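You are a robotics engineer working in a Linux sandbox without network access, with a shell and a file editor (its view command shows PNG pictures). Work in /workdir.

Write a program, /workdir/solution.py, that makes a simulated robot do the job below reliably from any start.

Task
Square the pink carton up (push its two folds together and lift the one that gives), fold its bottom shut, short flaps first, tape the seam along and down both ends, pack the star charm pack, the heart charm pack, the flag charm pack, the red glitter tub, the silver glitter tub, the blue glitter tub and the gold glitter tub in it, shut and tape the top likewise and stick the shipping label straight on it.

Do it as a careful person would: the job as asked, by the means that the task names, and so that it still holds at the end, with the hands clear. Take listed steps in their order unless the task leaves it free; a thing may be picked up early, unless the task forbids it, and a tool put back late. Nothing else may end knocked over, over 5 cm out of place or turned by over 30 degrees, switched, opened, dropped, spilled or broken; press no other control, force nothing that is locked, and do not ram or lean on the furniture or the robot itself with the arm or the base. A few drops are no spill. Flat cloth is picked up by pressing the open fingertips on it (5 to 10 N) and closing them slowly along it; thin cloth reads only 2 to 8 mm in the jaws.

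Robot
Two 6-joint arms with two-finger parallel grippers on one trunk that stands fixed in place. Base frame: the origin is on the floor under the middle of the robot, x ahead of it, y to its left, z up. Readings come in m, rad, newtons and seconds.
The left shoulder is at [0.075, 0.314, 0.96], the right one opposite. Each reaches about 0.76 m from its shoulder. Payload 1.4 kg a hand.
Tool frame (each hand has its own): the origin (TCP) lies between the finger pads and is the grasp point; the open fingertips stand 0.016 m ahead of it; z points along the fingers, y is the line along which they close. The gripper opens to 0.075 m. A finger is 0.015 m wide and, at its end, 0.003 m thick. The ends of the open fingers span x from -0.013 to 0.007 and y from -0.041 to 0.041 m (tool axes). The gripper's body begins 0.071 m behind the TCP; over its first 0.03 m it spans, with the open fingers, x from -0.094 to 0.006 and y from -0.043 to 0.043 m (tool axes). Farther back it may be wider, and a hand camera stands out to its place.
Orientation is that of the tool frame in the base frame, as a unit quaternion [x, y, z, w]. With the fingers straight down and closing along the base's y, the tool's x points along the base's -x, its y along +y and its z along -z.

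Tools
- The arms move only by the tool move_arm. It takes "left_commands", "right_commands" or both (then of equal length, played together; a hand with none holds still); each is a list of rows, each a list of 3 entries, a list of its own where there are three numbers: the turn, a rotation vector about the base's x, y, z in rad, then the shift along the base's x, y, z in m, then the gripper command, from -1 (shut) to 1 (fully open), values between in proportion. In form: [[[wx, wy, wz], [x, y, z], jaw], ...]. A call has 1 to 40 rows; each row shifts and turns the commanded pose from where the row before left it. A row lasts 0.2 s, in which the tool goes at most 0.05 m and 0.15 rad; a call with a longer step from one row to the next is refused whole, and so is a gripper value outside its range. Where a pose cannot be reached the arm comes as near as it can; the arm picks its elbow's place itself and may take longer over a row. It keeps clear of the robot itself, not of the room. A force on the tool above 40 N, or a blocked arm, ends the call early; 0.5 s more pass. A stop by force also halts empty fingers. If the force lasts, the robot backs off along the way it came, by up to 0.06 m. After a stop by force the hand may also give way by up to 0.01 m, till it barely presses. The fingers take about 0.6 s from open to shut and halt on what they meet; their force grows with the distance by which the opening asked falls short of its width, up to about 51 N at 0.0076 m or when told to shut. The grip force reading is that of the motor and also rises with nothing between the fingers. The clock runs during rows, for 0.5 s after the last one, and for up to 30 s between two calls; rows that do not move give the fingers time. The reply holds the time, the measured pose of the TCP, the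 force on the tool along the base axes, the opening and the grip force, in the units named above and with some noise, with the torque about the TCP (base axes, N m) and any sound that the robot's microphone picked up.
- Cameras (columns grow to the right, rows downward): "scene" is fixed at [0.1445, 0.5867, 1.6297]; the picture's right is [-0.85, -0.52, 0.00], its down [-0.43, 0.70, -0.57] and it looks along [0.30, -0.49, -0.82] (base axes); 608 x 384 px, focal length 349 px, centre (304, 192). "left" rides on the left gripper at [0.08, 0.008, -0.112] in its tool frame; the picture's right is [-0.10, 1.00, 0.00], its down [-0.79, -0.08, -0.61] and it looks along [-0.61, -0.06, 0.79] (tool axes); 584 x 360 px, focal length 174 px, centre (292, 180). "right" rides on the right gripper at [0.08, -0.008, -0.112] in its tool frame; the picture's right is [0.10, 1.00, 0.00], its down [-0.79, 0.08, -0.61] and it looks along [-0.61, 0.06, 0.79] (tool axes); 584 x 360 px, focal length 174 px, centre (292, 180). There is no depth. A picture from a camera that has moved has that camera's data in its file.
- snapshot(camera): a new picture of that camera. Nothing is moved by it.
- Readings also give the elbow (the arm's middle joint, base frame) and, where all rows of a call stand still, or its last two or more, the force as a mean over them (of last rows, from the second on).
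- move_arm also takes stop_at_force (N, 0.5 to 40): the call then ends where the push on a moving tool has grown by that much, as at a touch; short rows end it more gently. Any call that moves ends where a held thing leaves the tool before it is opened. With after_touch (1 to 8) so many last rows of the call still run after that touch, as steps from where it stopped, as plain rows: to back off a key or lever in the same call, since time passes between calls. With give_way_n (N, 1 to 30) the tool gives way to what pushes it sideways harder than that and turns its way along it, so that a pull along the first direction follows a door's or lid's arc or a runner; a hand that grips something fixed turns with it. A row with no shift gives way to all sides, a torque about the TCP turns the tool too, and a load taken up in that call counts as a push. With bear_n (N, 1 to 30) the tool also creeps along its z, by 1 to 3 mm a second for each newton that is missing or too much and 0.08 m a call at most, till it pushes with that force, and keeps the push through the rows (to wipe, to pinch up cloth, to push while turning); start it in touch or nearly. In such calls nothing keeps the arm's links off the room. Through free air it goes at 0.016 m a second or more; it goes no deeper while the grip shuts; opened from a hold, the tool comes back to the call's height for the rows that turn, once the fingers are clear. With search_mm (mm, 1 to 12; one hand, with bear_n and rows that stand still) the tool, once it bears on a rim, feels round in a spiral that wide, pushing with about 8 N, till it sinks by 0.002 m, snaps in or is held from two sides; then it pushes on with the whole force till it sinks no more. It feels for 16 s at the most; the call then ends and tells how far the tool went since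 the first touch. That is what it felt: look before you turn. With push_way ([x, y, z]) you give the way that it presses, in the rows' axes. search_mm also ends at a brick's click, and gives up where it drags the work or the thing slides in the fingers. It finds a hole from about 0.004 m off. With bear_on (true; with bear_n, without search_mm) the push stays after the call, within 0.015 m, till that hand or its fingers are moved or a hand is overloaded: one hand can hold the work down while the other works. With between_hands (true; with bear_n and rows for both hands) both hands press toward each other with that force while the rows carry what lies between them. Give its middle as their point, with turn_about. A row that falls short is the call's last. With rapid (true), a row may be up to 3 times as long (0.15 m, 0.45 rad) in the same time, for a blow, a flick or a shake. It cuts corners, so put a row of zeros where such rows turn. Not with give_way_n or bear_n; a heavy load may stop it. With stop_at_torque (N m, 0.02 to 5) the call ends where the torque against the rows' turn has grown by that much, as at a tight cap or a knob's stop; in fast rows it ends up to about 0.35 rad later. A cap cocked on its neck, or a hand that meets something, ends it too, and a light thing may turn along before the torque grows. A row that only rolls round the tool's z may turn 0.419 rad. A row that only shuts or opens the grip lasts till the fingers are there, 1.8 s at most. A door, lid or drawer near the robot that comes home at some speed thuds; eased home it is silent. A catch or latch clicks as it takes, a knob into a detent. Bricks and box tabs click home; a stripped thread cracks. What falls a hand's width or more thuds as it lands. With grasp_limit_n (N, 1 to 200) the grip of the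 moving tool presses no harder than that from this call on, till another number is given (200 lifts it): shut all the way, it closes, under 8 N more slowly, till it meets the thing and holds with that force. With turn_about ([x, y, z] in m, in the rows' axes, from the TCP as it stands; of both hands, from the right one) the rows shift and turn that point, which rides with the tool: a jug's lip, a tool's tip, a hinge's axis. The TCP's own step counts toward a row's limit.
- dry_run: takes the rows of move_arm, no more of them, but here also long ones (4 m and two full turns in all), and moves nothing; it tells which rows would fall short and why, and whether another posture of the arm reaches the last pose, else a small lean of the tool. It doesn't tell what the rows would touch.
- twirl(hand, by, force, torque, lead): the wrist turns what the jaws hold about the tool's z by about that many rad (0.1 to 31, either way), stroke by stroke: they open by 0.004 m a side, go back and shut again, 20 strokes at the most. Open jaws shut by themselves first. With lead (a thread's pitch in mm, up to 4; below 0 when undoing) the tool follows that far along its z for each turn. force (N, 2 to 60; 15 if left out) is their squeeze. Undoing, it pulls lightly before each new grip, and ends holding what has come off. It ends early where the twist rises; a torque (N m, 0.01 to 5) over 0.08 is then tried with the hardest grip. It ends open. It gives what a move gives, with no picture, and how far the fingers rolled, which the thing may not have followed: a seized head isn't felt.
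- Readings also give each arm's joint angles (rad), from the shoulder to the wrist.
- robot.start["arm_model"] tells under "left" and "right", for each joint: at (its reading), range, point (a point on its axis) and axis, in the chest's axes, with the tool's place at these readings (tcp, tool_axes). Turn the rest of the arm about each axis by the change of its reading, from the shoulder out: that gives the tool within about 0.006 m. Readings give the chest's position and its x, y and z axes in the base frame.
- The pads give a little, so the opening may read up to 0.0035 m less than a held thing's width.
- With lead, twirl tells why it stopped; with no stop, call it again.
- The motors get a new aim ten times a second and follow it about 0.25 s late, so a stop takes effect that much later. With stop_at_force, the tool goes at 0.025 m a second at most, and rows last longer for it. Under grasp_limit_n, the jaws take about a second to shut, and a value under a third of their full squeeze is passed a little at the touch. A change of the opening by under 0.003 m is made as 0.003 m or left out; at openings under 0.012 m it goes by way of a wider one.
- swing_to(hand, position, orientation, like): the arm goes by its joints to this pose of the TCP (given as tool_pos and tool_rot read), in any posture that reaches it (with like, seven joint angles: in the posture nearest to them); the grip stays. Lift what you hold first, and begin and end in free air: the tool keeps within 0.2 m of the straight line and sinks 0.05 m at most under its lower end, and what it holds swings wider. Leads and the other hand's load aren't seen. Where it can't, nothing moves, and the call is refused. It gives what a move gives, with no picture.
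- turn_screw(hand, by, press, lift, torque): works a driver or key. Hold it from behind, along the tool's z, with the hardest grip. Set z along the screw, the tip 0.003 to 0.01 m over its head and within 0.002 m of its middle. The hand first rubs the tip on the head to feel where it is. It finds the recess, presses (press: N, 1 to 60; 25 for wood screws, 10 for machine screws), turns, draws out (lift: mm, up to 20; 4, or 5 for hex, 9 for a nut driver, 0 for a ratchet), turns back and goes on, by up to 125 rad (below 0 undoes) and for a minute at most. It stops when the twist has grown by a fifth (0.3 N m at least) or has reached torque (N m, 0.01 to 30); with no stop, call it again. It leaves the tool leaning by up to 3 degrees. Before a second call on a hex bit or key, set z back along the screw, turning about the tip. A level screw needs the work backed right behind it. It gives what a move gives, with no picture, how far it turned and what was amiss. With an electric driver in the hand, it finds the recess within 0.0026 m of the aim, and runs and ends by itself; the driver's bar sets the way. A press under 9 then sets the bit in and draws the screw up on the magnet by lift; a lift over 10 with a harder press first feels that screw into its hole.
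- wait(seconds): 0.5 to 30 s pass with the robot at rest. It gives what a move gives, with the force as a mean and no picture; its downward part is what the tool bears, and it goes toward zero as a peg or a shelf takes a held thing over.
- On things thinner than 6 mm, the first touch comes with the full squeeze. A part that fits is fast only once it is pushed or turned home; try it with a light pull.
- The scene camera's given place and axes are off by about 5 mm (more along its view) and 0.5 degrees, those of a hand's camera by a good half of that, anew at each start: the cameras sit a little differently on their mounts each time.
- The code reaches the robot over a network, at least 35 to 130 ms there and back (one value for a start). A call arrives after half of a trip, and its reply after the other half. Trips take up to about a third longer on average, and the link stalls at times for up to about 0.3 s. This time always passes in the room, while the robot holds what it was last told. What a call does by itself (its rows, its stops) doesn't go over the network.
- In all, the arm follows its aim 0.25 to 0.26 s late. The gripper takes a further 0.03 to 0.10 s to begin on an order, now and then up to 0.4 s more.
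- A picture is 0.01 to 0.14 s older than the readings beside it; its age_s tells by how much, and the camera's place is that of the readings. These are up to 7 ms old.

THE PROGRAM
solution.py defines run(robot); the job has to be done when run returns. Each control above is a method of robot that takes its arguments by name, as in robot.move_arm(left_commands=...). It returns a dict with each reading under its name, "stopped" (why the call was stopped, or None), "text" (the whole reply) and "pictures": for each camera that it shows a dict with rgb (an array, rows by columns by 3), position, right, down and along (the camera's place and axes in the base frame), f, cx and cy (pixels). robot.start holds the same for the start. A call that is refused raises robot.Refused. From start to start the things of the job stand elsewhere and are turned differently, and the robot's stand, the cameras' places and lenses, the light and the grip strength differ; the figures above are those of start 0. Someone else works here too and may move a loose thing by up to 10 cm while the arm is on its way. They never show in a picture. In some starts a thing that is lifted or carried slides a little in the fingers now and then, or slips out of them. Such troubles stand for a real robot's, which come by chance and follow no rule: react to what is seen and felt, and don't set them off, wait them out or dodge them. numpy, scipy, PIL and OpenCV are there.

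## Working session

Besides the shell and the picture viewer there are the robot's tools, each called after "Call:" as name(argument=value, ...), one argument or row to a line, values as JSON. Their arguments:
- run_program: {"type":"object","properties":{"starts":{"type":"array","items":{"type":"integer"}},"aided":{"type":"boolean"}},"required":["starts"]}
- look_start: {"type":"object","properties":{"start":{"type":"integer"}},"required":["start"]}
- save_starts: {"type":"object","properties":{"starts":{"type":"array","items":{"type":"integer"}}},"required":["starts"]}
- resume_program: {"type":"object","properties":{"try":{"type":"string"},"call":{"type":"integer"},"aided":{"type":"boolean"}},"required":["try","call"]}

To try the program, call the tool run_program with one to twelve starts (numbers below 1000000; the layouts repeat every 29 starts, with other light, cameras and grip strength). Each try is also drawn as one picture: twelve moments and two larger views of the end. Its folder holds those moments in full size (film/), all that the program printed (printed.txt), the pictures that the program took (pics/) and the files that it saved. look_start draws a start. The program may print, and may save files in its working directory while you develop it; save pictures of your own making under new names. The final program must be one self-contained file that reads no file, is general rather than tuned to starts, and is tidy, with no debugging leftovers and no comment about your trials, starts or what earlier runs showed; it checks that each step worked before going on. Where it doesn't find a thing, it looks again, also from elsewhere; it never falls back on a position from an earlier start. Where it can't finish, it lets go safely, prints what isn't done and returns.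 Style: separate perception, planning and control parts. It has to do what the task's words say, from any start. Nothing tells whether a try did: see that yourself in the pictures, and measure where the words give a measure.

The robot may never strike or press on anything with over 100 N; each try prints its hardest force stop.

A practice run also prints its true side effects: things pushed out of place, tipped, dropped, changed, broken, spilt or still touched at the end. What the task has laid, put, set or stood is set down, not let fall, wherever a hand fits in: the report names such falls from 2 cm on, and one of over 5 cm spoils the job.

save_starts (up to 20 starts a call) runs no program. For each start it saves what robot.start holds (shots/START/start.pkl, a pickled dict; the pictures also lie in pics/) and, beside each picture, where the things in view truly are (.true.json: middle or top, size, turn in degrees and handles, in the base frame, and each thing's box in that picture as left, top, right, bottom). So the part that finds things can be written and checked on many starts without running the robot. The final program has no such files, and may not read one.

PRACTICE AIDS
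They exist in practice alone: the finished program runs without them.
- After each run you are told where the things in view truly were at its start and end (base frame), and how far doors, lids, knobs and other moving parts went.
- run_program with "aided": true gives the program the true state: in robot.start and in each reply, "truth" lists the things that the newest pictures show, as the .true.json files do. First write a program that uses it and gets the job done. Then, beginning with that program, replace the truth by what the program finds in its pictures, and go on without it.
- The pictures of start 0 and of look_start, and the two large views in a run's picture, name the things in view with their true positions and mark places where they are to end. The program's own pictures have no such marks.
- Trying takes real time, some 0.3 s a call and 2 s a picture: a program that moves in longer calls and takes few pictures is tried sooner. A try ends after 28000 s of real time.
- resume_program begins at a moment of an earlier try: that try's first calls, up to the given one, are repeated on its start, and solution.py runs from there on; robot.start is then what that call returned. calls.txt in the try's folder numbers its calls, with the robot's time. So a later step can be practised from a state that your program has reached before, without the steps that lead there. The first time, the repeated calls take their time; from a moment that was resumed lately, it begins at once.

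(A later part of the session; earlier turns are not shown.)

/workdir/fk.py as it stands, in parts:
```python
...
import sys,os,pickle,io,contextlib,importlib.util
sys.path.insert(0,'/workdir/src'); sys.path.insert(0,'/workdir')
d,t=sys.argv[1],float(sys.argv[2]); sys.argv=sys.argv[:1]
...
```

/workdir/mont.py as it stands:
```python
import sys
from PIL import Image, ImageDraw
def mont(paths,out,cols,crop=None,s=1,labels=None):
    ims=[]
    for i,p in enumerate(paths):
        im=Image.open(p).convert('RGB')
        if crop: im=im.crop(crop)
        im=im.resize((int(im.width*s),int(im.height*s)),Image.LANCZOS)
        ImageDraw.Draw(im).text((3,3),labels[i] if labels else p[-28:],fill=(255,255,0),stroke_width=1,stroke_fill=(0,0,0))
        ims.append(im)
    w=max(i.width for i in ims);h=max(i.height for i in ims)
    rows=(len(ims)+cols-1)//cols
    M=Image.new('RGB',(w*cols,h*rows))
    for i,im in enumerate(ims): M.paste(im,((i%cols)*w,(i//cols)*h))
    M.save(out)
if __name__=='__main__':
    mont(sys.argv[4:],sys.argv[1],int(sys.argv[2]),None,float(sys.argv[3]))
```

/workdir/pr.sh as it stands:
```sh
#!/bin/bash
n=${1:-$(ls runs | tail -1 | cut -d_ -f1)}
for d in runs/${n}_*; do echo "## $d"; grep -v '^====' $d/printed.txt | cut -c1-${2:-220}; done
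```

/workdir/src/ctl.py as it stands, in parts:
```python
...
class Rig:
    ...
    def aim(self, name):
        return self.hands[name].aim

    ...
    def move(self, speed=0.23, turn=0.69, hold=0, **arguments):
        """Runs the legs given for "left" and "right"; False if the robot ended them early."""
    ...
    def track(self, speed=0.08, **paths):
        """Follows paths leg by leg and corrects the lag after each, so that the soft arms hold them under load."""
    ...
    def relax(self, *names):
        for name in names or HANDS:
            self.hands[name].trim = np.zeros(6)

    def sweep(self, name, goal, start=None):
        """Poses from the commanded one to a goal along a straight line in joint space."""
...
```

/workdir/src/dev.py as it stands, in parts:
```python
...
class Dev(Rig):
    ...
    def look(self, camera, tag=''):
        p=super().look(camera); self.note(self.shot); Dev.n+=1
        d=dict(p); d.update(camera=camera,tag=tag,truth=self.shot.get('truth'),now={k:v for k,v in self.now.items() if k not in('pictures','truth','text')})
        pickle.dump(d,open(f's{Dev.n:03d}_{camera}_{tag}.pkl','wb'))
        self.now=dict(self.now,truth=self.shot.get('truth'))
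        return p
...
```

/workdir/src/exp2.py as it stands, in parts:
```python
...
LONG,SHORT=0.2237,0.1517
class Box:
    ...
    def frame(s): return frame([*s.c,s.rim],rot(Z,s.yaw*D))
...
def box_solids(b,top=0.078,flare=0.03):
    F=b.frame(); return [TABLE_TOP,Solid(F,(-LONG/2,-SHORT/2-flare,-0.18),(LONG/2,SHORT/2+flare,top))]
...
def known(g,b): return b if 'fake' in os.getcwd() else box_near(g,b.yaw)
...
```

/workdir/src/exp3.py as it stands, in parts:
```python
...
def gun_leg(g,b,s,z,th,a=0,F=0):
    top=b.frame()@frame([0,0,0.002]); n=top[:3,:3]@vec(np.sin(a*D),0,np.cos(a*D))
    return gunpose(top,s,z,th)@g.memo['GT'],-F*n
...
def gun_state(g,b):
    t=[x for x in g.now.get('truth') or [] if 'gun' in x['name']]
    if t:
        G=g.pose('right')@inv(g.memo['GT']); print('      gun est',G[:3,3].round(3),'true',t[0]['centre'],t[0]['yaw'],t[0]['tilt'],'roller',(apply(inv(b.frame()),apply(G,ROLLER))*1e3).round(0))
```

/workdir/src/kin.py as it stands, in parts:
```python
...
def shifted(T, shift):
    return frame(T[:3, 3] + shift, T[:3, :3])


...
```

Call:
resume_program(
  try="032_start6",
  call=211,
  aided=true,
)

```text
start 6: the program ran to its end; ended at 255 s after 25 calls; force stops 0; side effects: parcel gun is still touched; picture: runs/033_start6/film.png
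truly, at the start (base frame, m): pink carton middle [0.425, -0.185, 0.742], turned -90.0 degrees; star charm pack middle [0.478, 0.131, 0.753], turned -69.0 degrees; pink carton inside top [0.38, -0.185, 0.818], turned -90.0 degrees; heart charm pack middle [0.355, 0.06, 0.753], turned -59.0 degrees; flag charm pack middle [0.457, -0.022, 0.753], turned -179.0 degrees; red glitter tub middle [0.265, -0.044, 0.758], turned -135.0 degrees; silver glitter tub middle [0.473, 0.048, 0.758], turned -3.0 degrees; blue glitter tub middle [0.278, 0.086, 0.758], turned 88.0 degrees; gold glitter tub middle [0.552, 0.169, 0.758], turned 70.0 degrees; shipping label middle [0.573, 0.07, 0.815], turned -90.0 degrees; pink carton left bottom flap middle [0.34, -0.15, 0.748], turned to 0.0 degrees (shut 90.0, open 0.0); pink carton front bottom flap middle [0.336, -0.185, 0.742], turned to 0.0 degrees (shut 90.0, open 0.0); pink carton left wall middle [0.425, -0.15, 0.748], turned to 2.0 degrees (shut 90.0, open 0.0); pink carton back bottom flap middle [0.336, -0.335, 0.751], turned to 0.0 degrees (shut 90.0, open 0.0); pink carton left top flap middle [0.51, -0.15, 0.748], turned to 0.0 degrees (shut 90.0, open 0.0); pink carton back wall middle [0.425, -0.335, 0.751], turned to 178.0 degrees (shut 90.0, open 0.0)
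truly, at the end (base frame, m): pink carton middle [0.388, -0.065, 0.866], turned 179.0 degrees; star charm pack middle [0.478, 0.131, 0.753], turned -69.0 degrees; pink carton inside top [0.386, -0.142, 0.911], turned 179.0 degrees; heart charm pack middle [0.355, 0.06, 0.753], turned -59.0 degrees; red glitter tub middle [0.265, -0.044, 0.758], turned -135.0 degrees; silver glitter tub middle [0.474, 0.056, 0.758], turned -2.0 degrees; blue glitter tub middle [0.278, 0.086, 0.758], turned 88.0 degrees; gold glitter tub middle [0.552, 0.169, 0.758], turned 70.0 degrees; shipping label middle [0.573, 0.07, 0.815], turned -90.0 degrees; blue tape gun middle [0.196, -0.137, 1.05], turned 4.0 degrees; pink carton left bottom flap middle [0.461, -0.144, 0.913], turned to 89.7 degrees (shut 90.0, open 0.0); pink carton front bottom flap middle [0.387, -0.103, 0.917], turned to 89.3 degrees (shut 90.0, open 0.0); pink carton left wall middle [0.499, -0.144, 0.866], turned to 90.8 degrees (shut 90.0, open 0.0); pink carton back bottom flap middle [0.388, -0.181, 0.917], turned to 89.9 degrees (shut 90.0, open 0.0); pink carton front top flap middle [0.388, -0.07, 0.778], turned to 6.8 degrees (shut 90.0, open 0.0); pink carton right wall middle [0.276, -0.141, 0.866], turned to 90.8 degrees (shut 90.0, open 0.0)
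truly, parts that move: pink carton left bottom flap turns from 90 (shut) to 0 (open) degrees: 0 at the start, 0 to 89.7 on the way, 89.7 at the end; pink carton front bottom flap turns from 90 (shut) to 0 (open) degrees: 0 at the start, 0 to 89.3 on the way, 89.3 at the end; pink carton left wall turns from 90 (shut) to 0 (open) degrees: 2 at the start, 2 to 90.8 on the way, 90.8 at the end; pink carton back bottom flap turns from 90 (shut) to 0 (open) degrees: 0 at the start, 0 to 90 on the way, 89.9 at the end; pink carton left top flap turns from 90 (shut) to 0 (open) degrees: 0 at the start, 0 to 0.2 on the way, 0.2 at the end; pink carton back wall turns from 90 (shut) to 0 (open) degrees: 178 at the start, 87.6 to 178 on the way, 89.2 at the end; pink carton right bottom flap turns from 90 (shut) to 0 (open) degrees: 89.7 at the start, 89.7 to 89.7 on the way, 89.7 at the end; pink carton right wall turns from 90 (shut) to 0 (open) degrees: 92.4 at the start, 90.8 to 92.4 on the way, 90.8 at the end
                                                                                                                                                                                                                                                                                                                                                                                                                                                                                                                                                                                                                                                                                                                                                                                                                                                                                                                                                                                                                                                                                                                                                                                                                                                                                                                                                                                                                                  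                                                                                                                                                                                                                                                                                                                                                                                                                                                                                                                                                                                                                                                                                                                                                                                                                                                                                                                                                                                                                                                                                                                                                                .
```

```bash
cd /workdir; ./pr.sh 033 300 | grep -v '^ *\.*$'; python3 mont.py v/a.png 3 1.0 runs/033_start6/pics/*.png
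```

```text
## runs/033_start6
resumed True
{'c': array([ 0.3947, -0.1418]), 'yaw': -1.0, 'shear': 2.299999999999997, 'rim': 0.917}
[234.6] p0     l(336,-134,931) e(-3,3,-5) F(-1,1,4) T(0.5,1.8,2.4,1.0,-0.2,0.2) r(487,-134,1128) e(-2,1,1) F(8,-2,-2) T(-0.1,-0.7,0.1,0.3,-0.7,0.2) | C[0.392, -0.066, 0.866] y179 t90 bbf=90 bw=89 fbf=89 rbf=90 rw=91
      gun est [ 0.52  -0.143  1.075] true [0.519, -0.14, 1.078] 13.0 94 roller [115.   1.   6.]
[235.4] p1     l(336,-134,931) e(-3,3,-5) F(-1,2,6) T(0.5,1.8,2.4,1.0,-0.2,0.2) r(487,-135,1130) e(0,0,-1) F(0,1,-2) T(0.1,-2.8,4.1,-0.1,-0.3,0.1) | C[0.392, -0.066, 0.866] y179 t90 bbf=90 bw=89 fbf=89 rbf=90 rw=91
      gun est [ 0.519 -0.144  1.077] true [0.517, -0.14, 1.08] 13.0 94 roller [112.   0.   7.]
[236.2] p2     l(336,-134,931) e(-3,3,-5) F(0,0,5) T(0.5,1.8,2.4,1.0,-0.2,0.2) r(485,-136,1129) e(2,0,-4) F(8,-2,-1) T(0.4,-6.0,6.2,-0.4,-0.2,0.1) | C[0.392, -0.066, 0.866] y179 t90 bbf=90 bw=89 fbf=89 rbf=90 rw=91
      gun est [ 0.518 -0.145  1.076] true [0.516, -0.14, 1.079] 12.0 93 roller [114.  -1.   7.]
[237.0] p3     l(336,-134,931) e(-3,3,-5) F(0,1,6) T(0.5,1.8,2.4,1.0,-0.2,0.2) r(482,-135,1126) e(3,0,-8) F(7,-3,-2) T(0.1,-6.0,4.5,-0.5,-0.4,0.0) | C[0.392, -0.066, 0.866] y179 t90 bbf=90 bw=89 fbf=89 rbf=90 rw=91
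      gun est [ 0.517 -0.146  1.075] true [0.515, -0.142, 1.077] 7.0 92 roller [117.  -6.   5.]
     {'heard': 'rip'}
[238.4] p4     l(336,-134,931) e(-3,3,-5) F(0,0,5) T(0.8,1.0,3.9,0.9,-0.1,0.1) r(441,-135,1129) e(0,0,-2) F(6,-2,0) T(-0.1,-1.6,1.6,-0.3,-0.3,0.1) | C[0.392, -0.066, 0.866] y179 t90 bbf=90 bw=89 fbf=89 rbf=90 rw=91
      gun est [ 0.479 -0.144  1.08 ] true [0.476, -0.141, 1.081] 7.0 93 roller [90. -3. 10.]
     {'heard': 'rip'}
[239.6] p5     l(336,-134,931) e(-3,3,-5) F(1,2,5) T(0.8,1.0,3.8,1.0,-0.1,0.1) r(417,-134,1129) e(1,0,-2) F(4,-2,2) T(0.2,-0.4,-1.4,0.1,-0.2,0.0) | C[0.392, -0.066, 0.866] y179 t90 bbf=90 bw=89 fbf=89 rbf=90 rw=91
      gun est [ 0.456 -0.144  1.08 ] true [0.452, -0.14, 1.081] 8.0 93 roller [67. -2. 10.]
[240.8] p6     l(335,-134,931) e(-4,3,-5) F(0,0,7) T(0.2,1.5,3.1,1.0,-0.2,0.2) r(396,-134,1130) e(4,0,-1) F(10,-1,0) T(-0.1,-2.8,3.2,0.4,-0.2,0.1) | C[0.392, -0.067, 0.867] y179 t90 bbf=90 bw=89 fbf=89 rbf=90 rw=91
      gun est [ 0.436 -0.143  1.082] true [0.433, -0.142, 1.083] 7.0 93 roller [53. -3. 13.]
     {'heard': 'rip'}
[243.5] off    l(320,-57,965) e(1,-1,-1) F(2,-4,1) T(-0.5,-2.8,2.6,-0.1,-0.1,-0.1) r(392,-134,1129) e(0,0,-2) F(4,-3,1) T(0.0,-0.2,0.1,-0.0,-0.2,0.1) | C[0.388, -0.066, 0.866] y179 t90 bbf=90 fbf=89 ftf=6 rbf=90 rw=91
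[245.1] look   l(471,-54,996) e(2,2,1) F(-4,2,0) T(-0.4,4.5,-6.8,0.4,-0.4,-0.2) r(392,-134,1129) e(0,0,-2) F(4,-2,1) T(0.0,0.2,-0.5,0.0,-0.2,0.0) | C[0.388, -0.066, 0.866] y179 t90 bbf=90 bw=89 fbf=89 ftf=6 lbf=90 lw=91 rbf=90
     {'heard': 'rip'}
[247.2] q0     r(337,-132,1123) e(-2,0,0) F(1,-1,1) T(-0.5,2.1,-1.6,0.4,-0.1,0.0) | C[0.388, -0.065, 0.866] y179 t90 bbf=90 bw=89 fbf=89 ftf=7 lbf=90 lw=91 rbf=90
      gun est [ 0.382 -0.141  1.08 ] true [0.377, -0.14, 1.079] 7.0 93 roller [14. -0. 12.]
     {'heard': 'rip, rip'}
[249.2] q1     r(280,-132,1108) e(0,-1,1) F(3,-1,0) T(0.7,1.5,0.8,0.3,-0.1,0.3) | C[0.388, -0.065, 0.866] y179 t90 bbf=90 bw=89 fbf=89 ftf=7 lbf=90 lw=91 rbf=90 rw=91
      gun est [ 0.332 -0.142  1.074] true [0.327, -0.139, 1.071] 5.0 93 roller [-8. -1. 15.]
     {'heard': 'rip'}
[251.1] q2     r(230,-131,1092) e(0,0,0) F(1,-2,2) T(0.8,0.5,1.2,0.4,0.0,0.5) | C[0.388, -0.065, 0.866] y179 t90 bbf=90 bw=89 fbf=89 ftf=7 lbf=90 lw=91 rbf=90 rw=91
      gun est [ 0.287 -0.14   1.066] true [0.283, -0.139, 1.061] 5.0 92 roller [-33.  -0.  16.]
     {'heard': 'rip'}
[252.9] q3     r(190,-131,1078) e(2,0,0) F(-1,1,0) T(1.3,-2.6,1.5,0.6,0.1,0.5) | C[0.388, -0.065, 0.866] y179 t90 bbf=90 bw=89 fbf=89 ftf=7 lbf=90 lw=91 rbf=90 rw=91
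      gun est [ 0.249 -0.14   1.058] true [0.245, -0.139, 1.052] 4.0 92 roller [-57.  -0.  16.]
     {'heard': 'rip'}
[254.1] q4     r(166,-130,1079) e(3,0,2) F(1,0,2) T(1.2,-4.3,3.5,0.7,-0.0,0.4) | C[0.388, -0.065, 0.866] y179 t90 bbf=90 bw=89 fbf=89 ftf=7 lbf=90 lw=91 rbf=90 rw=91
      gun est [ 0.224 -0.139  1.059] true [0.222, -0.139, 1.052] 4.0 92 roller [-83.  -1.  16.]
     {'heard': 'rip'}
[255.3] q5     r(138,-128,1077) e(0,1,0) F(1,-1,2) T(-4.0,1.3,-0.1,1.1,-0.2,0.2) | C[0.388, -0.065, 0.866] y179 t90 bbf=90 bw=89 fbf=89 ftf=7 lbf=90 lw=91 rbf=90 rw=91
      gun est [ 0.197 -0.137  1.058] true [0.197, -0.137, 1.05] 4.0 92 roller [-109.    1.   17.]
```

View /workdir/v/a.png

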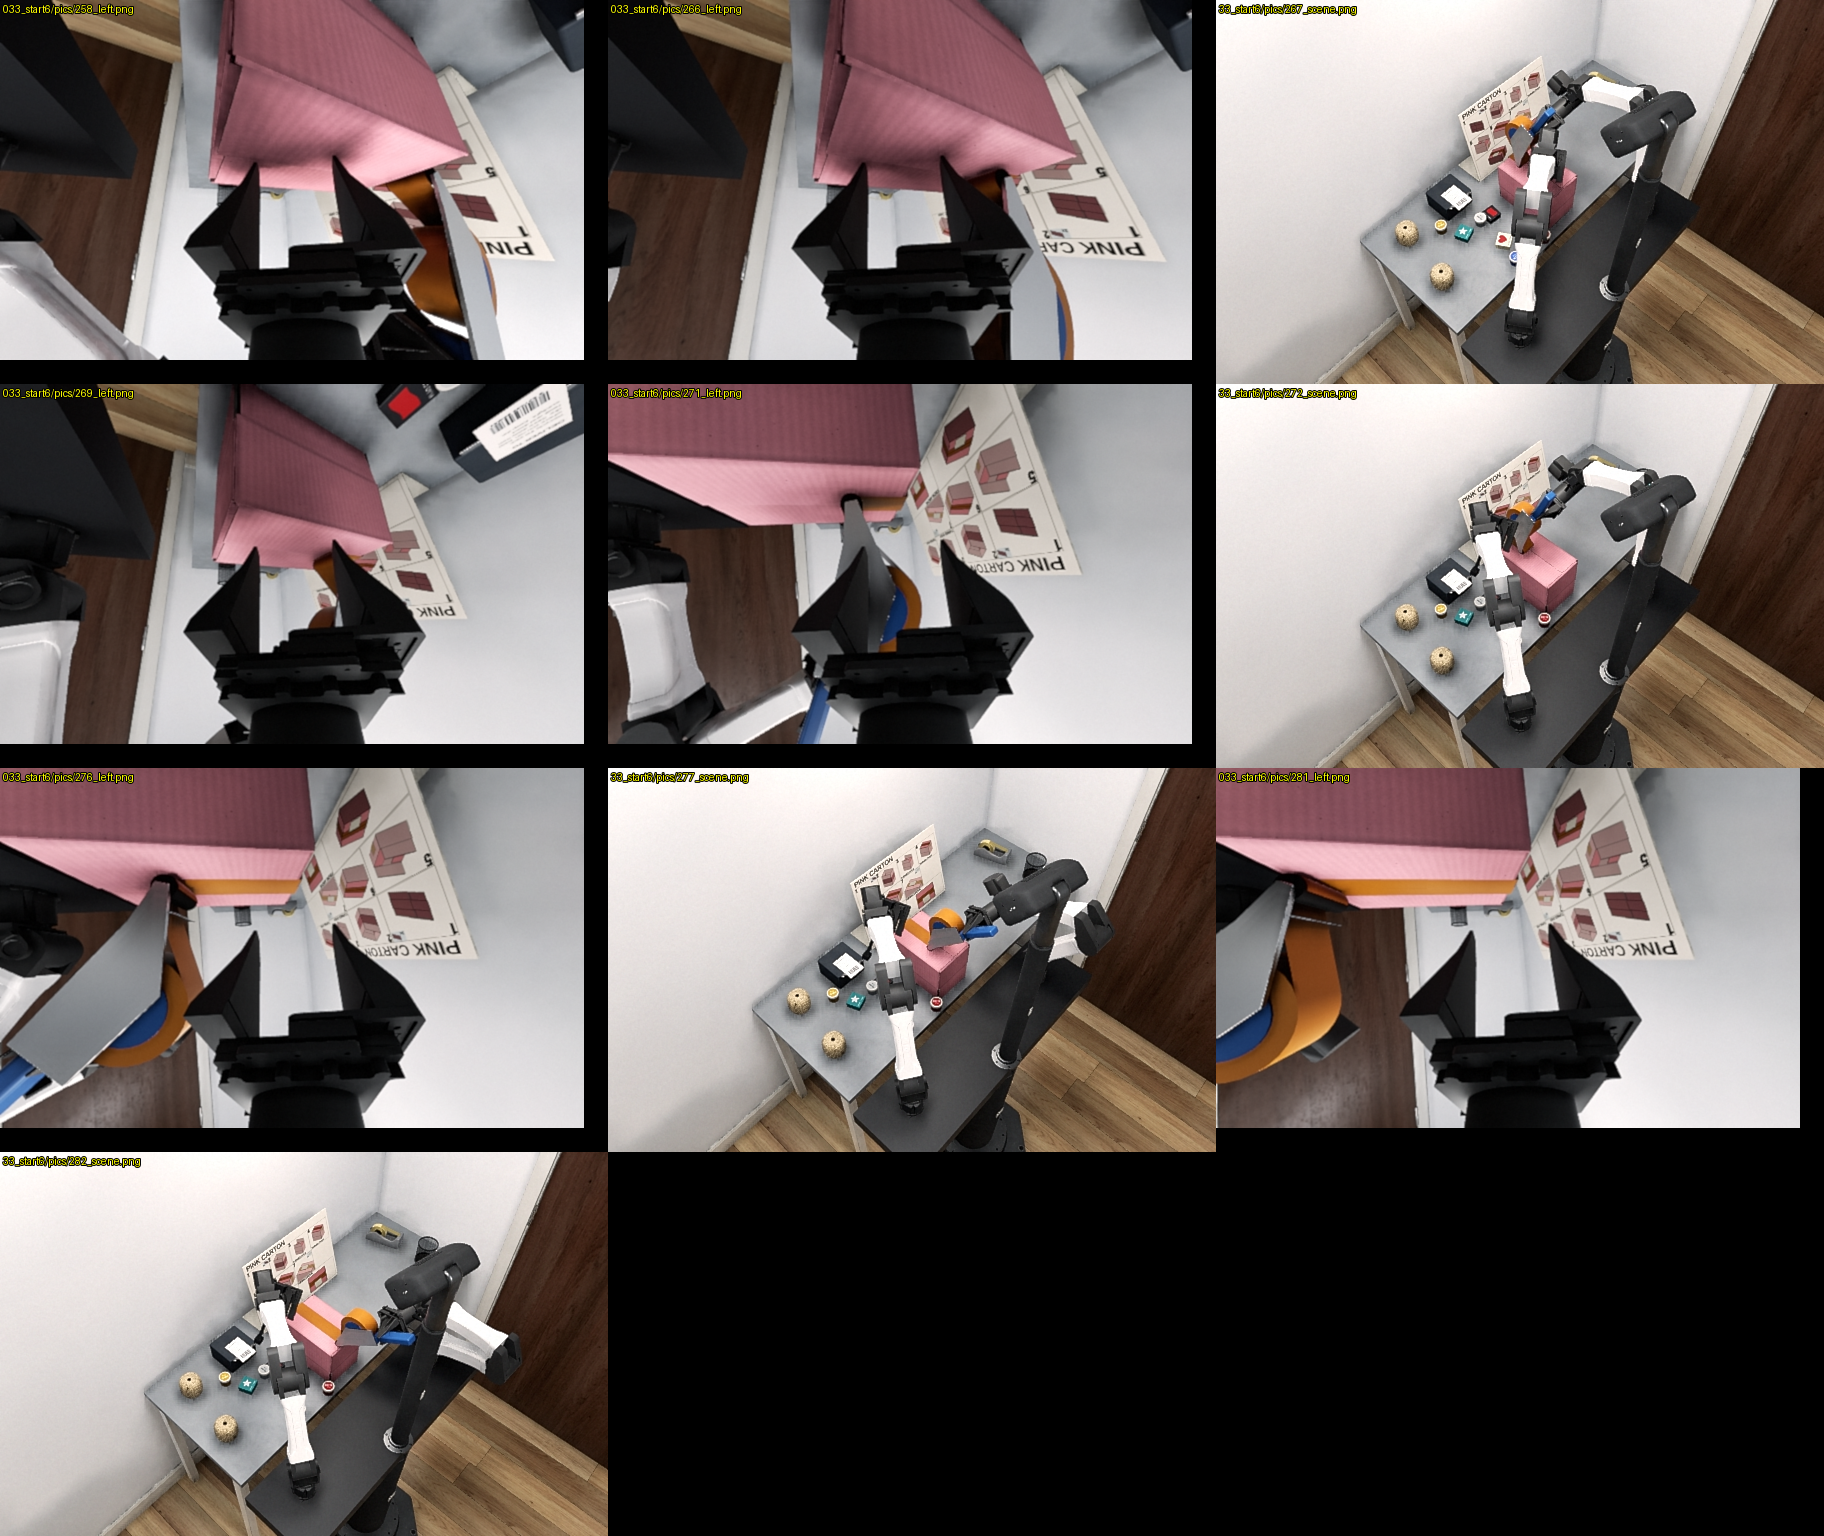

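```bash
cd /workdir
tail -5 runs/033_start6/calls.txt
cat > solution.py <<'E'
import sys; sys.path.insert(0,'/workdir/src')
from exp3 import *
def run(robot):
    g=Dev(robot); g.look('left'); b=known(g,Box([0.388,-0.142],0,1)); b.rim=0.917; print(vars(b)); g.memo['b']=b; g.solids=box_solids(b,0.005,0)
    e=LONG/2+0.002; r=0.01
    H=b.frame()@tip([0.03,0.05,0.002],at=(0.007,0),yaw=-75,pitch=36)
    g.move(left=g.sweep('left',shifted(H,0.03*Z))+[(H,-10*Z)],speed=0.1,hold=1); g.log('hold')
    P=[(-e+r*np.sin(a*D),r*np.cos(a*D),34,a) for a in (-22,-45,-68,-90)]+[(-e-r,z,34,-90) for z in (-0.015,-0.03,-0.045,-0.06)]
    for i,p in enumerate(P):
        g.track(right=[gun_leg(g,b,*p,F=3)],speed=0.05); g.hands['right'].trim*=0.5; g.log(f'q{i}',['right']); gun_state(g,b)
    g.look('scene'); g.look('right'); g.look('left')
    for th in (42,50,58,66,74):
        g.track(right=[gun_leg(g,b,-e-r-max(0,th-50)*0.0004,-0.06,th,-90,F=3)],speed=0.05); g.hands['right'].trim*=0.5; g.log(f'th{th}',['right']); gun_state(g,b); print(g.now['text'][-150:].replace('\n',' ') if 'heard' in g.now else '')
    g.look('scene'); g.look('right')
    g.relax(); g.move(right=gun_leg(g,b,-e-0.05,-0.06,66,-90)[0],speed=0.05); g.log('away'); g.look('right'); g.look('scene')
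    pad()
E
python3 fk.py 033_start6 255.3
```

```text
232 252.9 s move_arm
233 254.1 s move_arm
234 255.3 s move_arm
235 255.3 s snapshot
236 255.4 s snapshot
resumed True time 273 0 warnings
```

Call:
resume_program(
  try="033_start6",
  call=234,
  aided=true,
)

```text
start 6: the program ran to its end; ended at 273 s after 23 calls; force stops 0; side effects: parcel front bottom is still touched; parcel gun is still touched; picture: runs/034_start6/film.png
truly, at the start (base frame, m): pink carton middle [0.425, -0.185, 0.742], turned -90.0 degrees; star charm pack middle [0.478, 0.131, 0.753], turned -69.0 degrees; pink carton inside top [0.38, -0.185, 0.818], turned -90.0 degrees; heart charm pack middle [0.355, 0.06, 0.753], turned -59.0 degrees; flag charm pack middle [0.457, -0.022, 0.753], turned -179.0 degrees; red glitter tub middle [0.265, -0.044, 0.758], turned -135.0 degrees; silver glitter tub middle [0.473, 0.048, 0.758], turned -3.0 degrees; blue glitter tub middle [0.278, 0.086, 0.758], turned 88.0 degrees; gold glitter tub middle [0.552, 0.169, 0.758], turned 70.0 degrees; shipping label middle [0.573, 0.07, 0.815], turned -90.0 degrees; pink carton left bottom flap middle [0.34, -0.15, 0.748], turned to 0.0 degrees (shut 90.0, open 0.0); pink carton front bottom flap middle [0.336, -0.185, 0.742], turned to 0.0 degrees (shut 90.0, open 0.0); pink carton left wall middle [0.425, -0.15, 0.748], turned to 2.0 degrees (shut 90.0, open 0.0); pink carton back bottom flap middle [0.336, -0.335, 0.751], turned to 0.0 degrees (shut 90.0, open 0.0); pink carton left top flap middle [0.51, -0.15, 0.748], turned to 0.0 degrees (shut 90.0, open 0.0); pink carton back wall middle [0.425, -0.335, 0.751], turned to 178.0 degrees (shut 90.0, open 0.0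)
truly, at the end (base frame, m): pink carton middle [0.388, -0.067, 0.866], turned 179.0 degrees; star charm pack middle [0.478, 0.131, 0.753], turned -69.0 degrees; pink carton inside top [0.387, -0.144, 0.911], turned 179.0 degrees; heart charm pack middle [0.355, 0.06, 0.753], turned -59.0 degrees; flag charm pack middle [0.465, 0.011, 0.753], turned 174.0 degrees; red glitter tub middle [0.265, -0.044, 0.758], turned -135.0 degrees; silver glitter tub middle [0.474, 0.056, 0.758], turned -2.0 degrees; blue glitter tub middle [0.278, 0.086, 0.758], turned 88.0 degrees; gold glitter tub middle [0.552, 0.169, 0.758], turned 70.0 degrees; shipping label middle [0.573, 0.07, 0.815], turned -90.0 degrees; pink carton front bottom flap middle [0.387, -0.105, 0.917], turned to 89.4 degrees (shut 90.0, open 0.0); blue tape gun middle [0.219, -0.131, 1.06], turned 19.0 degrees; pink carton back bottom flap middle [0.388, -0.182, 0.917], turned to 89.8 degrees (shut 90.0, open 0.0); pink carton front top flap middle [0.388, -0.071, 0.777], turned to 5.8 degrees (shut 90.0, open 0.0); pink carton back wall middle [0.388, -0.221, 0.866], turned to 89.2 degrees (shut 90.0, open 0.0); pink carton right wall middle [0.276, -0.142, 0.866], turned to 90.8 degrees (shut 90.0, open 0.0)
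truly, parts that move: pink carton left bottom flap turns from 90 (shut) to 0 (open) degrees: 0 at the start, 0 to 89.7 on the way, 89.7 at the end; pink carton front bottom flap turns from 90 (shut) to 0 (open) degrees: 0 at the start, 0 to 89.4 on the way, 89.4 at the end; pink carton left wall turns from 90 (shut) to 0 (open) degrees: 2 at the start, 2 to 90.8 on the way, 90.8 at the end; pink carton back bottom flap turns from 90 (shut) to 0 (open) degrees: 0 at the start, 0 to 90 on the way, 89.8 at the end; pink carton left top flap turns from 90 (shut) to 0 (open) degrees: 0 at the start, 0 to 0.2 on the way, 0.2 at the end; pink carton back wall turns from 90 (shut) to 0 (open) degrees: 178 at the start, 87.7 to 178 on the way, 89.2 at the end; pink carton right bottom flap turns from 90 (shut) to 0 (open) degrees: 89.7 at the start, 89.7 to 89.7 on the way, 89.7 at the end; pink carton right wall turns from 90 (shut) to 0 (open) degrees: 92.3 at the start, 90.8 to 92.3 on the way, 90.8 at the end
                                                                                                                                                                                                                                                                                                                                                                                                                                                                                                                                                                                                                                                                                                                                                                                                                                                                                                                                                                                                                                                                                                                                                                                                                                                                                                                                                                                                                                  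                                                                                                                                                                                                                                                                                                                                                                                                                                                                                                                                                                                                                                                                                                                                                                                                                                                                                                                                                                                                                                                                                                                                                                .
```

```bash
cd /workdir; ./pr.sh 034 300 | grep -v '^ *\.*$'; python3 mont.py v/a.png 3 1.0 runs/034_start6/pics/*.png
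```

```text
## runs/034_start6
resumed True
{'c': array([ 0.3877, -0.1408]), 'yaw': -1.0, 'shear': 0.7999999999999972, 'rim': 0.917}
[257.8] hold   l(407,-76,927) e(-11,12,-9) F(2,0,12) T(0.0,6.5,-2.6,0.1,0.2,-0.0) r(138,-128,1077) e(0,1,0) F(2,-1,2) T(-5.3,2.6,-0.7,1.1,-0.2,0.2) | C[0.388, -0.066, 0.866] y179 t90 bbf=90 fbf=89 lbf=90 lw=91 rbf=90
[258.8] q0     r(123,-127,1071) e(2,1,0) F(1,-2,0) T(-3.6,1.1,-0.9,0.7,-0.2,0.1) | C[0.388, -0.067, 0.866] y179 t90 bbf=90 fbf=89 lbf=90 lw=91 rbf=90
      gun est [ 0.183 -0.137  1.054] true [0.184, -0.137, 1.047] 3.0 92 roller [-110.   -1.   17.]
[259.6] q1     r(120,-127,1069) e(2,1,0) F(2,0,-1) T(-5.4,1.9,-0.9,0.5,-0.3,-0.0) | C[0.388, -0.067, 0.866] y179 t90 bbf=90 fbf=89 lbf=90 lw=91 rbf=90
      gun est [ 0.18  -0.137  1.053] true [0.181, -0.137, 1.045] 3.0 91 roller [-112.   -2.   18.]
[260.4] q2     r(118,-128,1068) e(2,0,2) F(-1,-1,2) T(-3.9,2.2,1.1,0.1,-0.3,-0.1) | C[0.388, -0.067, 0.866] y179 t90 bbf=90 fbf=89 lbf=90 lw=91 rbf=90
      gun est [ 0.178 -0.138  1.052] true [0.178, -0.137, 1.044] 3.0 91 roller [-113.   -3.   17.]
[261.1] q3     r(118,-128,1065) e(2,0,3) F(1,0,0) T(-0.1,-0.4,2.5,-0.1,-0.2,0.0) | C[0.388, -0.067, 0.866] y179 t90 bbf=90 fbf=89 lbf=90 lw=91 rbf=90
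      gun est [ 0.178 -0.138  1.051] true [0.178, -0.137, 1.043] 3.0 91 roller [-110.   -3.   18.]
[262.1] q4     r(114,-127,1052) e(-1,1,5) F(1,-2,4) T(-4.2,5.9,2.5,0.5,-0.2,0.3) | C[0.388, -0.067, 0.866] y179 t90 bbf=90 fbf=89 lbf=90 lw=91 rbf=90
      gun est [ 0.175 -0.136  1.043] true [0.177, -0.136, 1.034] 4.0 91 roller [-105.    1.   17.]
STOP None [('right hand o', "row 2 (row 2: the arm would meet the robot's body; short by 0.003 m and 0.0 rad)")]
[263.3] q5     r(115,-127,1042) e(0,0,0) F(0,-2,6) T(0.0,0.0,0.0,0.0,0.0,0.0) | C[0.388, -0.067, 0.866] y179 t90 bbf=90 fbf=89 lbf=90 lw=91 rbf=90
      gun est [ 0.177 -0.135  1.036] true [0.179, -0.135, 1.028] 4.0 90 roller [-98.   4.  16.]
UNREACHABLE right [ 0.123 -0.127  1.024] [ 0.02 -1.55  2.97  0.58  0.33  1.55] -0.01
STOP None [('right hand o', "row 1 (row 1: the arm would meet the robot's body; short by 0.008 m and 0.052 rad)")]
[264.1] q6     r(115,-127,1042) e(0,0,0) F(1,-3,4) T(0.0,0.0,0.0,0.0,0.0,0.0) | C[0.388, -0.067, 0.866] y179 t90 bbf=90 fbf=89 lbf=90 lw=91 rbf=90
      gun est [ 0.177 -0.135  1.036] true [0.179, -0.135, 1.027] 4.0 90 roller [-98.   3.  16.]
UNREACHABLE right [ 0.123 -0.127  1.022] [ 0.03 -1.56  2.98  0.57  0.33  1.54] -0.03
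STOP None [('right hand o', "row 1 (row 1: the arm would meet the robot's body; short by 0.009 m and 0.035 rad)")]
[264.9] q7     r(115,-127,1042) e(0,0,0) F(1,-3,4) T(0.0,0.0,0.0,0.0,0.0,0.0) | C[0.388, -0.067, 0.866] y179 t90 bbf=90 fbf=89 lbf=90 lw=91 rbf=90
      gun est [ 0.177 -0.135  1.035] true [0.179, -0.135, 1.027] 4.0 90 roller [-98.   3.  16.]
STOP None [('right hand o', "row 1 (row 1: the arm would meet the robot's body; short by 0.005 m and 0.052 rad)")]
[266.0] th42   r(116,-128,1042) e(0,0,0) F(-4,1,3) T(0.0,0.0,0.0,0.0,0.0,0.0) | C[0.388, -0.067, 0.866] y179 t90 bbf=90 fbf=89 ftf=6 rw=91
      gun est [ 0.178 -0.135  1.035] true [0.179, -0.135, 1.027] 5.0 90 roller [-97.   4.  15.]
[267.6] th50   r(157,-131,1056) e(-3,-2,18) F(-2,-1,12) T(4.2,-8.1,5.0,1.1,1.2,1.0) | C[0.388, -0.067, 0.866] y179 t90 bbf=90 fbf=89 ftf=6 rw=91
      gun est [ 0.217 -0.134  1.036] true [0.214, -0.135, 1.038] 10.0 95 roller [-83.  15.  -5.]
[268.8] th58   r(178,-131,1069) e(-5,-1,19) F(-3,-1,15) T(2.8,-5.1,3.6,2.2,1.8,1.2) | C[0.388, -0.067, 0.866] y179 t90 bbf=90 fbf=89 ftf=6 rw=91
      gun est [ 0.234 -0.133  1.043] true [0.233, -0.134, 1.048] 12.0 97 roller [-81.  20.  -8.]
[269.9] th66   r(205,-132,1085) e(-2,-2,26) F(-2,0,18) T(2.7,-9.8,8.3,2.4,2.5,1.2) | C[0.388, -0.067, 0.866] y179 t90 bbf=90 fbf=89 ftf=6 rw=91
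      gun est [ 0.257 -0.132  1.05 ] true [0.257, -0.133, 1.059] 15.0 100 roller [-78.  25.  -9.]
[271.1] th74   r(230,-134,1097) e(-3,-4,33) F(0,-1,20) T(3.1,-9.5,8.2,2.4,3.1,1.2) | C[0.388, -0.067, 0.866] y179 t90 bbf=90 fbf=89 ftf=6 rw=91
      gun est [ 0.277 -0.132  1.056] true [0.277, -0.133, 1.067] 21.0 103 roller [-80.  33.  -9.]
[273.3] away   l(408,-76,926) e(0,0,0) F(-4,4,16) T(0.0,0.0,-0.1,-0.0,-0.0,0.0) r(167,-132,1091) e(-7,-3,32) F(3,-1,13) T(0.2,-10.8,6.2,1.8,2.0,1.1) | C[0.388, -0.067, 0.866] y179 t90 bbf=90 bw=89 fbf=89 ftf=6 rbf=90
```

View /workdir/v/a.png

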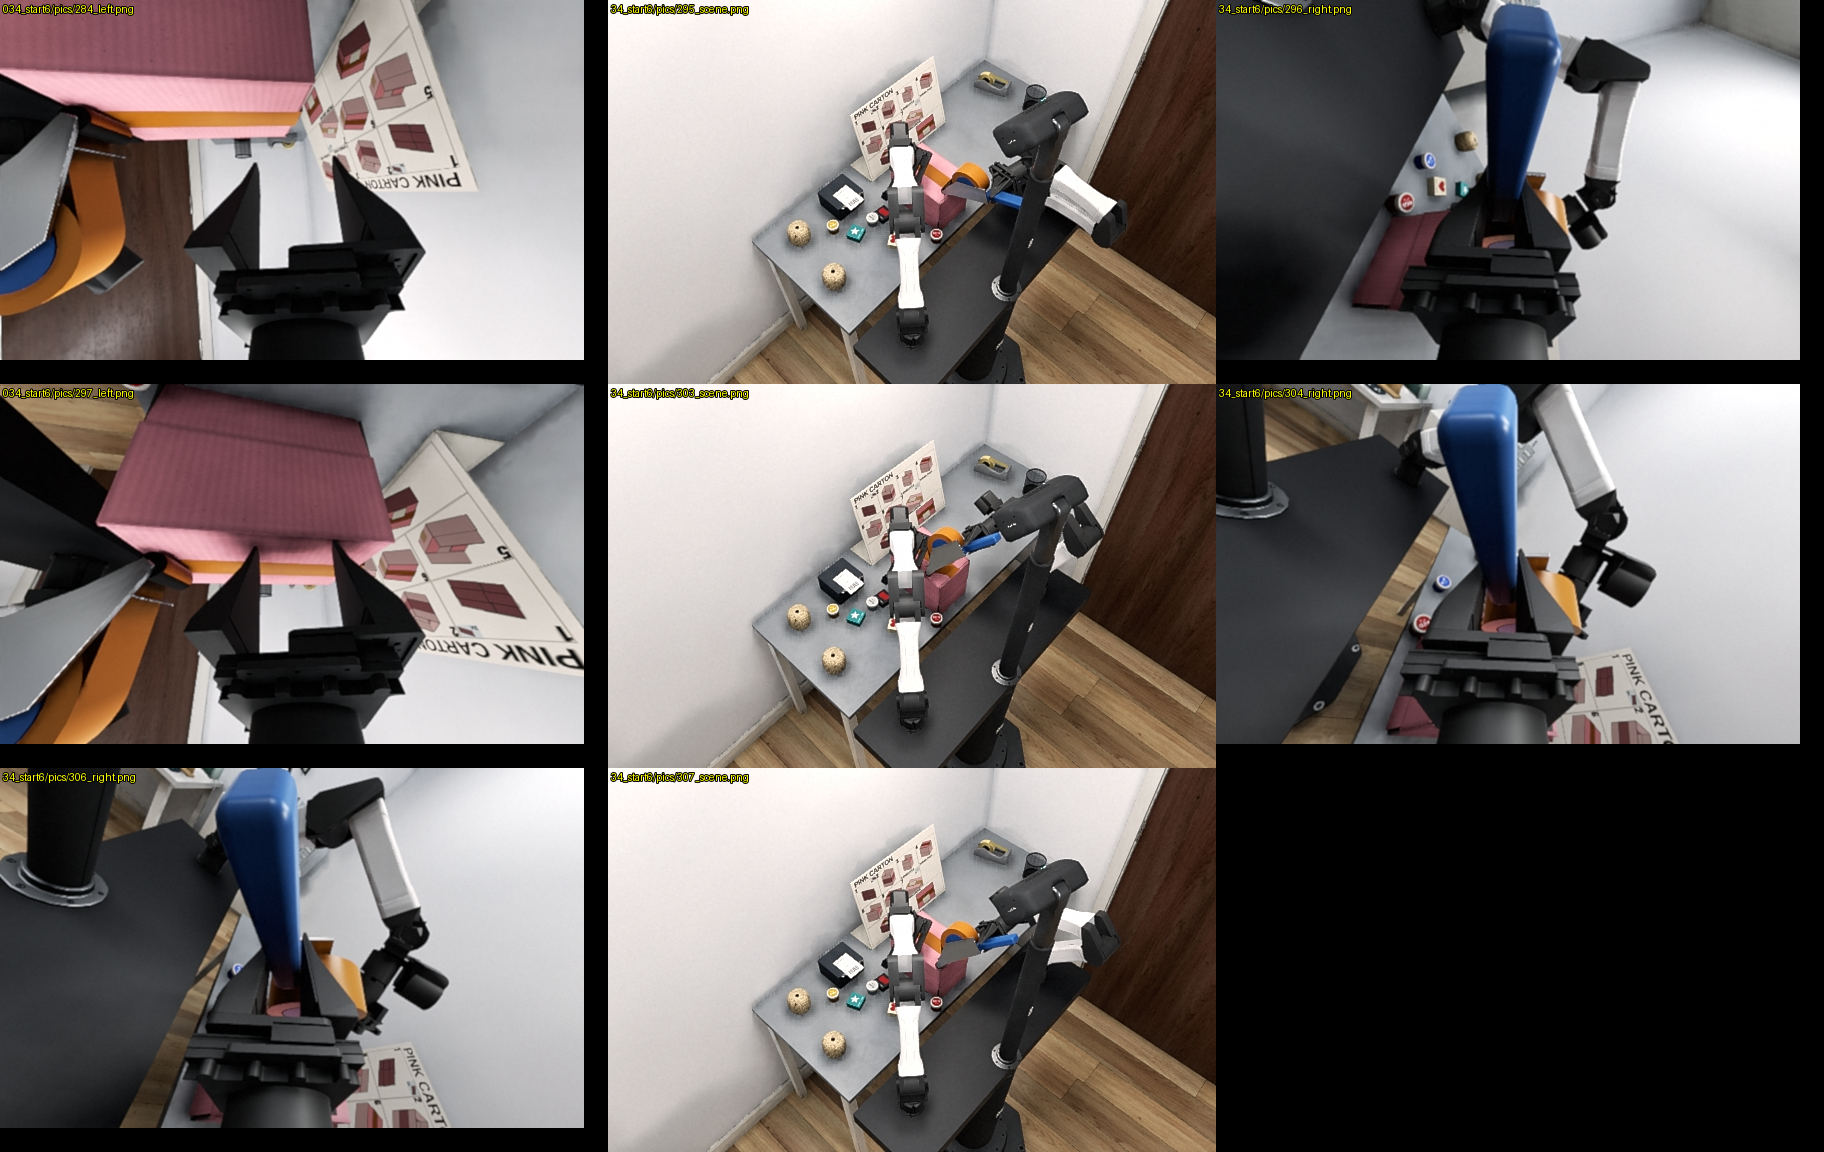

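```bash
cd /workdir
grep -n -B1 -A1 "247.2" runs/033_start6/calls.txt
cat > solution.py <<'E'
import sys; sys.path.insert(0,'/workdir/src')
from exp3 import *
def run(robot):
    g=Dev(robot); g.look('left'); b=known(g,Box([0.388,-0.142],0,1)); b.rim=0.917; print(vars(b)); g.memo['b']=b; g.solids=box_solids(b,0.005,0)
    e=LONG/2+0.002; r=0.01
    H=b.frame()@tip([-e-0.015,0.0,-0.075],yaw=-50,pitch=42)
    g.move(left=[-1,shifted(g.aim('left'),[-0.05,0.1,0])]); g.move(left=g.way('left',shifted(H,[-0.02,0.1,0.06]))+[shifted(H,[-0.01,0.02,0.01]),H]); g.log('pre')
    g.move(left=shifted(H,[0.085,0,0]),speed=0.04); g.look('scene'); g.log('pushed'); gun_state(g,b)
    g.move(left=[shifted(H,[0.05,0.02,0.01]),shifted(H,[0.04,0.12,0.06])]); g.move(left=g.sweep('left',eye([0.36,-0.14,0.89],0.25,yaw=-65,pitch=55))); g.look('left')
    b=known(g,Box([0.458,-0.142],0,1)); b.rim=0.917; print(vars(b)); g.memo['b']=b; gun_state(g,b)
    P=[(-0.075,r,50,0),(-0.095,r,38,0),(-e,r,34,0),(-e-0.015,r,34,-20),(-e-0.022,r-0.008,34,-45),(-e-0.02,-0.01,34,-70)]+[(-e-r,z,34,-90) for z in (-0.02,-0.035,-0.05,-0.065)]
    for i,p in enumerate(P):
        g.track(right=[gun_leg(g,b,*p,F=3 if i<4 else 1)],speed=0.05); g.hands['right'].trim*=0.5
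        if i in (2,5,7,9): g.look('left')
        g.log(f'q{i}',['right']); gun_state(g,b)
    g.look('scene')
    pad()
E
python3 fk.py 033_start6 247.2
```

```text
226-226 245.2 s snapshot
227:227 247.2 s move_arm
228-228 249.2 s move_arm
resumed True time 269 0 warnings
```

Call:
resume_program(
  try="033_start6",
  call=227,
  aided=true,
)

```text
start 6: the program ran to its end; ended at 271 s after 23 calls; force stops 0; side effects: parcel gun is still touched; picture: runs/035_start6/film.png
truly, at the start (base frame, m): pink carton middle [0.425, -0.185, 0.742], turned -90.0 degrees; star charm pack middle [0.478, 0.131, 0.753], turned -69.0 degrees; pink carton inside top [0.38, -0.185, 0.818], turned -90.0 degrees; heart charm pack middle [0.355, 0.06, 0.753], turned -59.0 degrees; flag charm pack middle [0.457, -0.022, 0.753], turned -179.0 degrees; red glitter tub middle [0.265, -0.044, 0.758], turned -135.0 degrees; silver glitter tub middle [0.473, 0.048, 0.758], turned -3.0 degrees; blue glitter tub middle [0.278, 0.086, 0.758], turned 88.0 degrees; gold glitter tub middle [0.552, 0.169, 0.758], turned 70.0 degrees; shipping label middle [0.573, 0.07, 0.815], turned -90.0 degrees; pink carton left bottom flap middle [0.34, -0.15, 0.748], turned to 0.0 degrees (shut 90.0, open 0.0); pink carton front bottom flap middle [0.336, -0.185, 0.742], turned to 0.0 degrees (shut 90.0, open 0.0); pink carton left wall middle [0.425, -0.15, 0.748], turned to 2.0 degrees (shut 90.0, open 0.0); pink carton back bottom flap middle [0.336, -0.335, 0.751], turned to 0.0 degrees (shut 90.0, open 0.0); pink carton left top flap middle [0.51, -0.15, 0.748], turned to 0.0 degrees (shut 90.0, open 0.0); pink carton back wall middle [0.425, -0.335, 0.751],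 turned to 178.0 degrees (shut 90.0, open 0.0)
truly, at the end (base frame, m): pink carton middle [0.47, -0.068, 0.866], turned 178.0 degrees; star charm pack middle [0.478, 0.131, 0.753], turned -69.0 degrees; pink carton inside top [0.466, -0.144, 0.911], turned 178.0 degrees; heart charm pack middle [0.355, 0.06, 0.753], turned -59.0 degrees; flag charm pack middle [0.465, 0.011, 0.753], turned 174.0 degrees; red glitter tub middle [0.265, -0.044, 0.758], turned -135.0 degrees; silver glitter tub middle [0.474, 0.056, 0.758], turned -2.0 degrees; blue glitter tub middle [0.278, 0.086, 0.758], turned 88.0 degrees; gold glitter tub middle [0.552, 0.169, 0.758], turned 70.0 degrees; shipping label middle [0.573, 0.07, 0.815], turned -90.0 degrees; blue tape gun middle [0.25, -0.139, 0.972], turned 2.0 degrees; pink carton right bottom flap middle [0.394, -0.141, 0.913], turned to 89.7 degrees (shut 90.0, open 0.0); pink carton right wall middle [0.356, -0.14, 0.866], turned to 90.8 degrees (shut 90.0, open 0.0); pink carton front bottom flap middle [0.468, -0.106, 0.917], turned to 89.3 degrees (shut 90.0, open 0.0); pink carton back bottom flap middle [0.467, -0.183, 0.917], turned to 89.9 degrees (shut 90.0, open 0.0); pink carton right top flap middle [0.356, -0.14, 0.781], turned to 0.1 degrees (shut 90.0, open 0.0)
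truly, parts that move: pink carton left bottom flap turns from 90 (shut) to 0 (open) degrees: 0 at the start, 0 to 89.7 on the way, 89.7 at the end; pink carton front bottom flap turns from 90 (shut) to 0 (open) degrees: 0 at the start, 0 to 89.3 on the way, 89.3 at the end; pink carton left wall turns from 90 (shut) to 0 (open) degrees: 2 at the start, 2 to 90.8 on the way, 90.8 at the end; pink carton back bottom flap turns from 90 (shut) to 0 (open) degrees: 0 at the start, 0 to 90 on the way, 89.9 at the end; pink carton left top flap turns from 90 (shut) to 0 (open) degrees: 0 at the start, 0 to 0 on the way, 0 at the end; pink carton back wall turns from 90 (shut) to 0 (open) degrees: 178 at the start, 87.7 to 178 on the way, 89.2 at the end; pink carton right bottom flap turns from 90 (shut) to 0 (open) degrees: 89.7 at the start, 89.7 to 89.7 on the way, 89.7 at the end; pink carton right wall turns from 90 (shut) to 0 (open) degrees: 92.3 at the start, 90.8 to 92.3 on the way, 90.8 at the end
                                                                                                                                                                                                                                                                                                                                                                                                                                                                                                                                                                                                                                                                                                                                                                                                                                                                                                                                                                                                                                                                                                                                                                                                                                                                                                                                                                                                                                      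                                                                                                                                                                                                                                                                                                                                                                                                                                                                                                                                                                                                                                                                                                                                                                                                                                                                                                                                                                                                                                                                                                                                                            .
```

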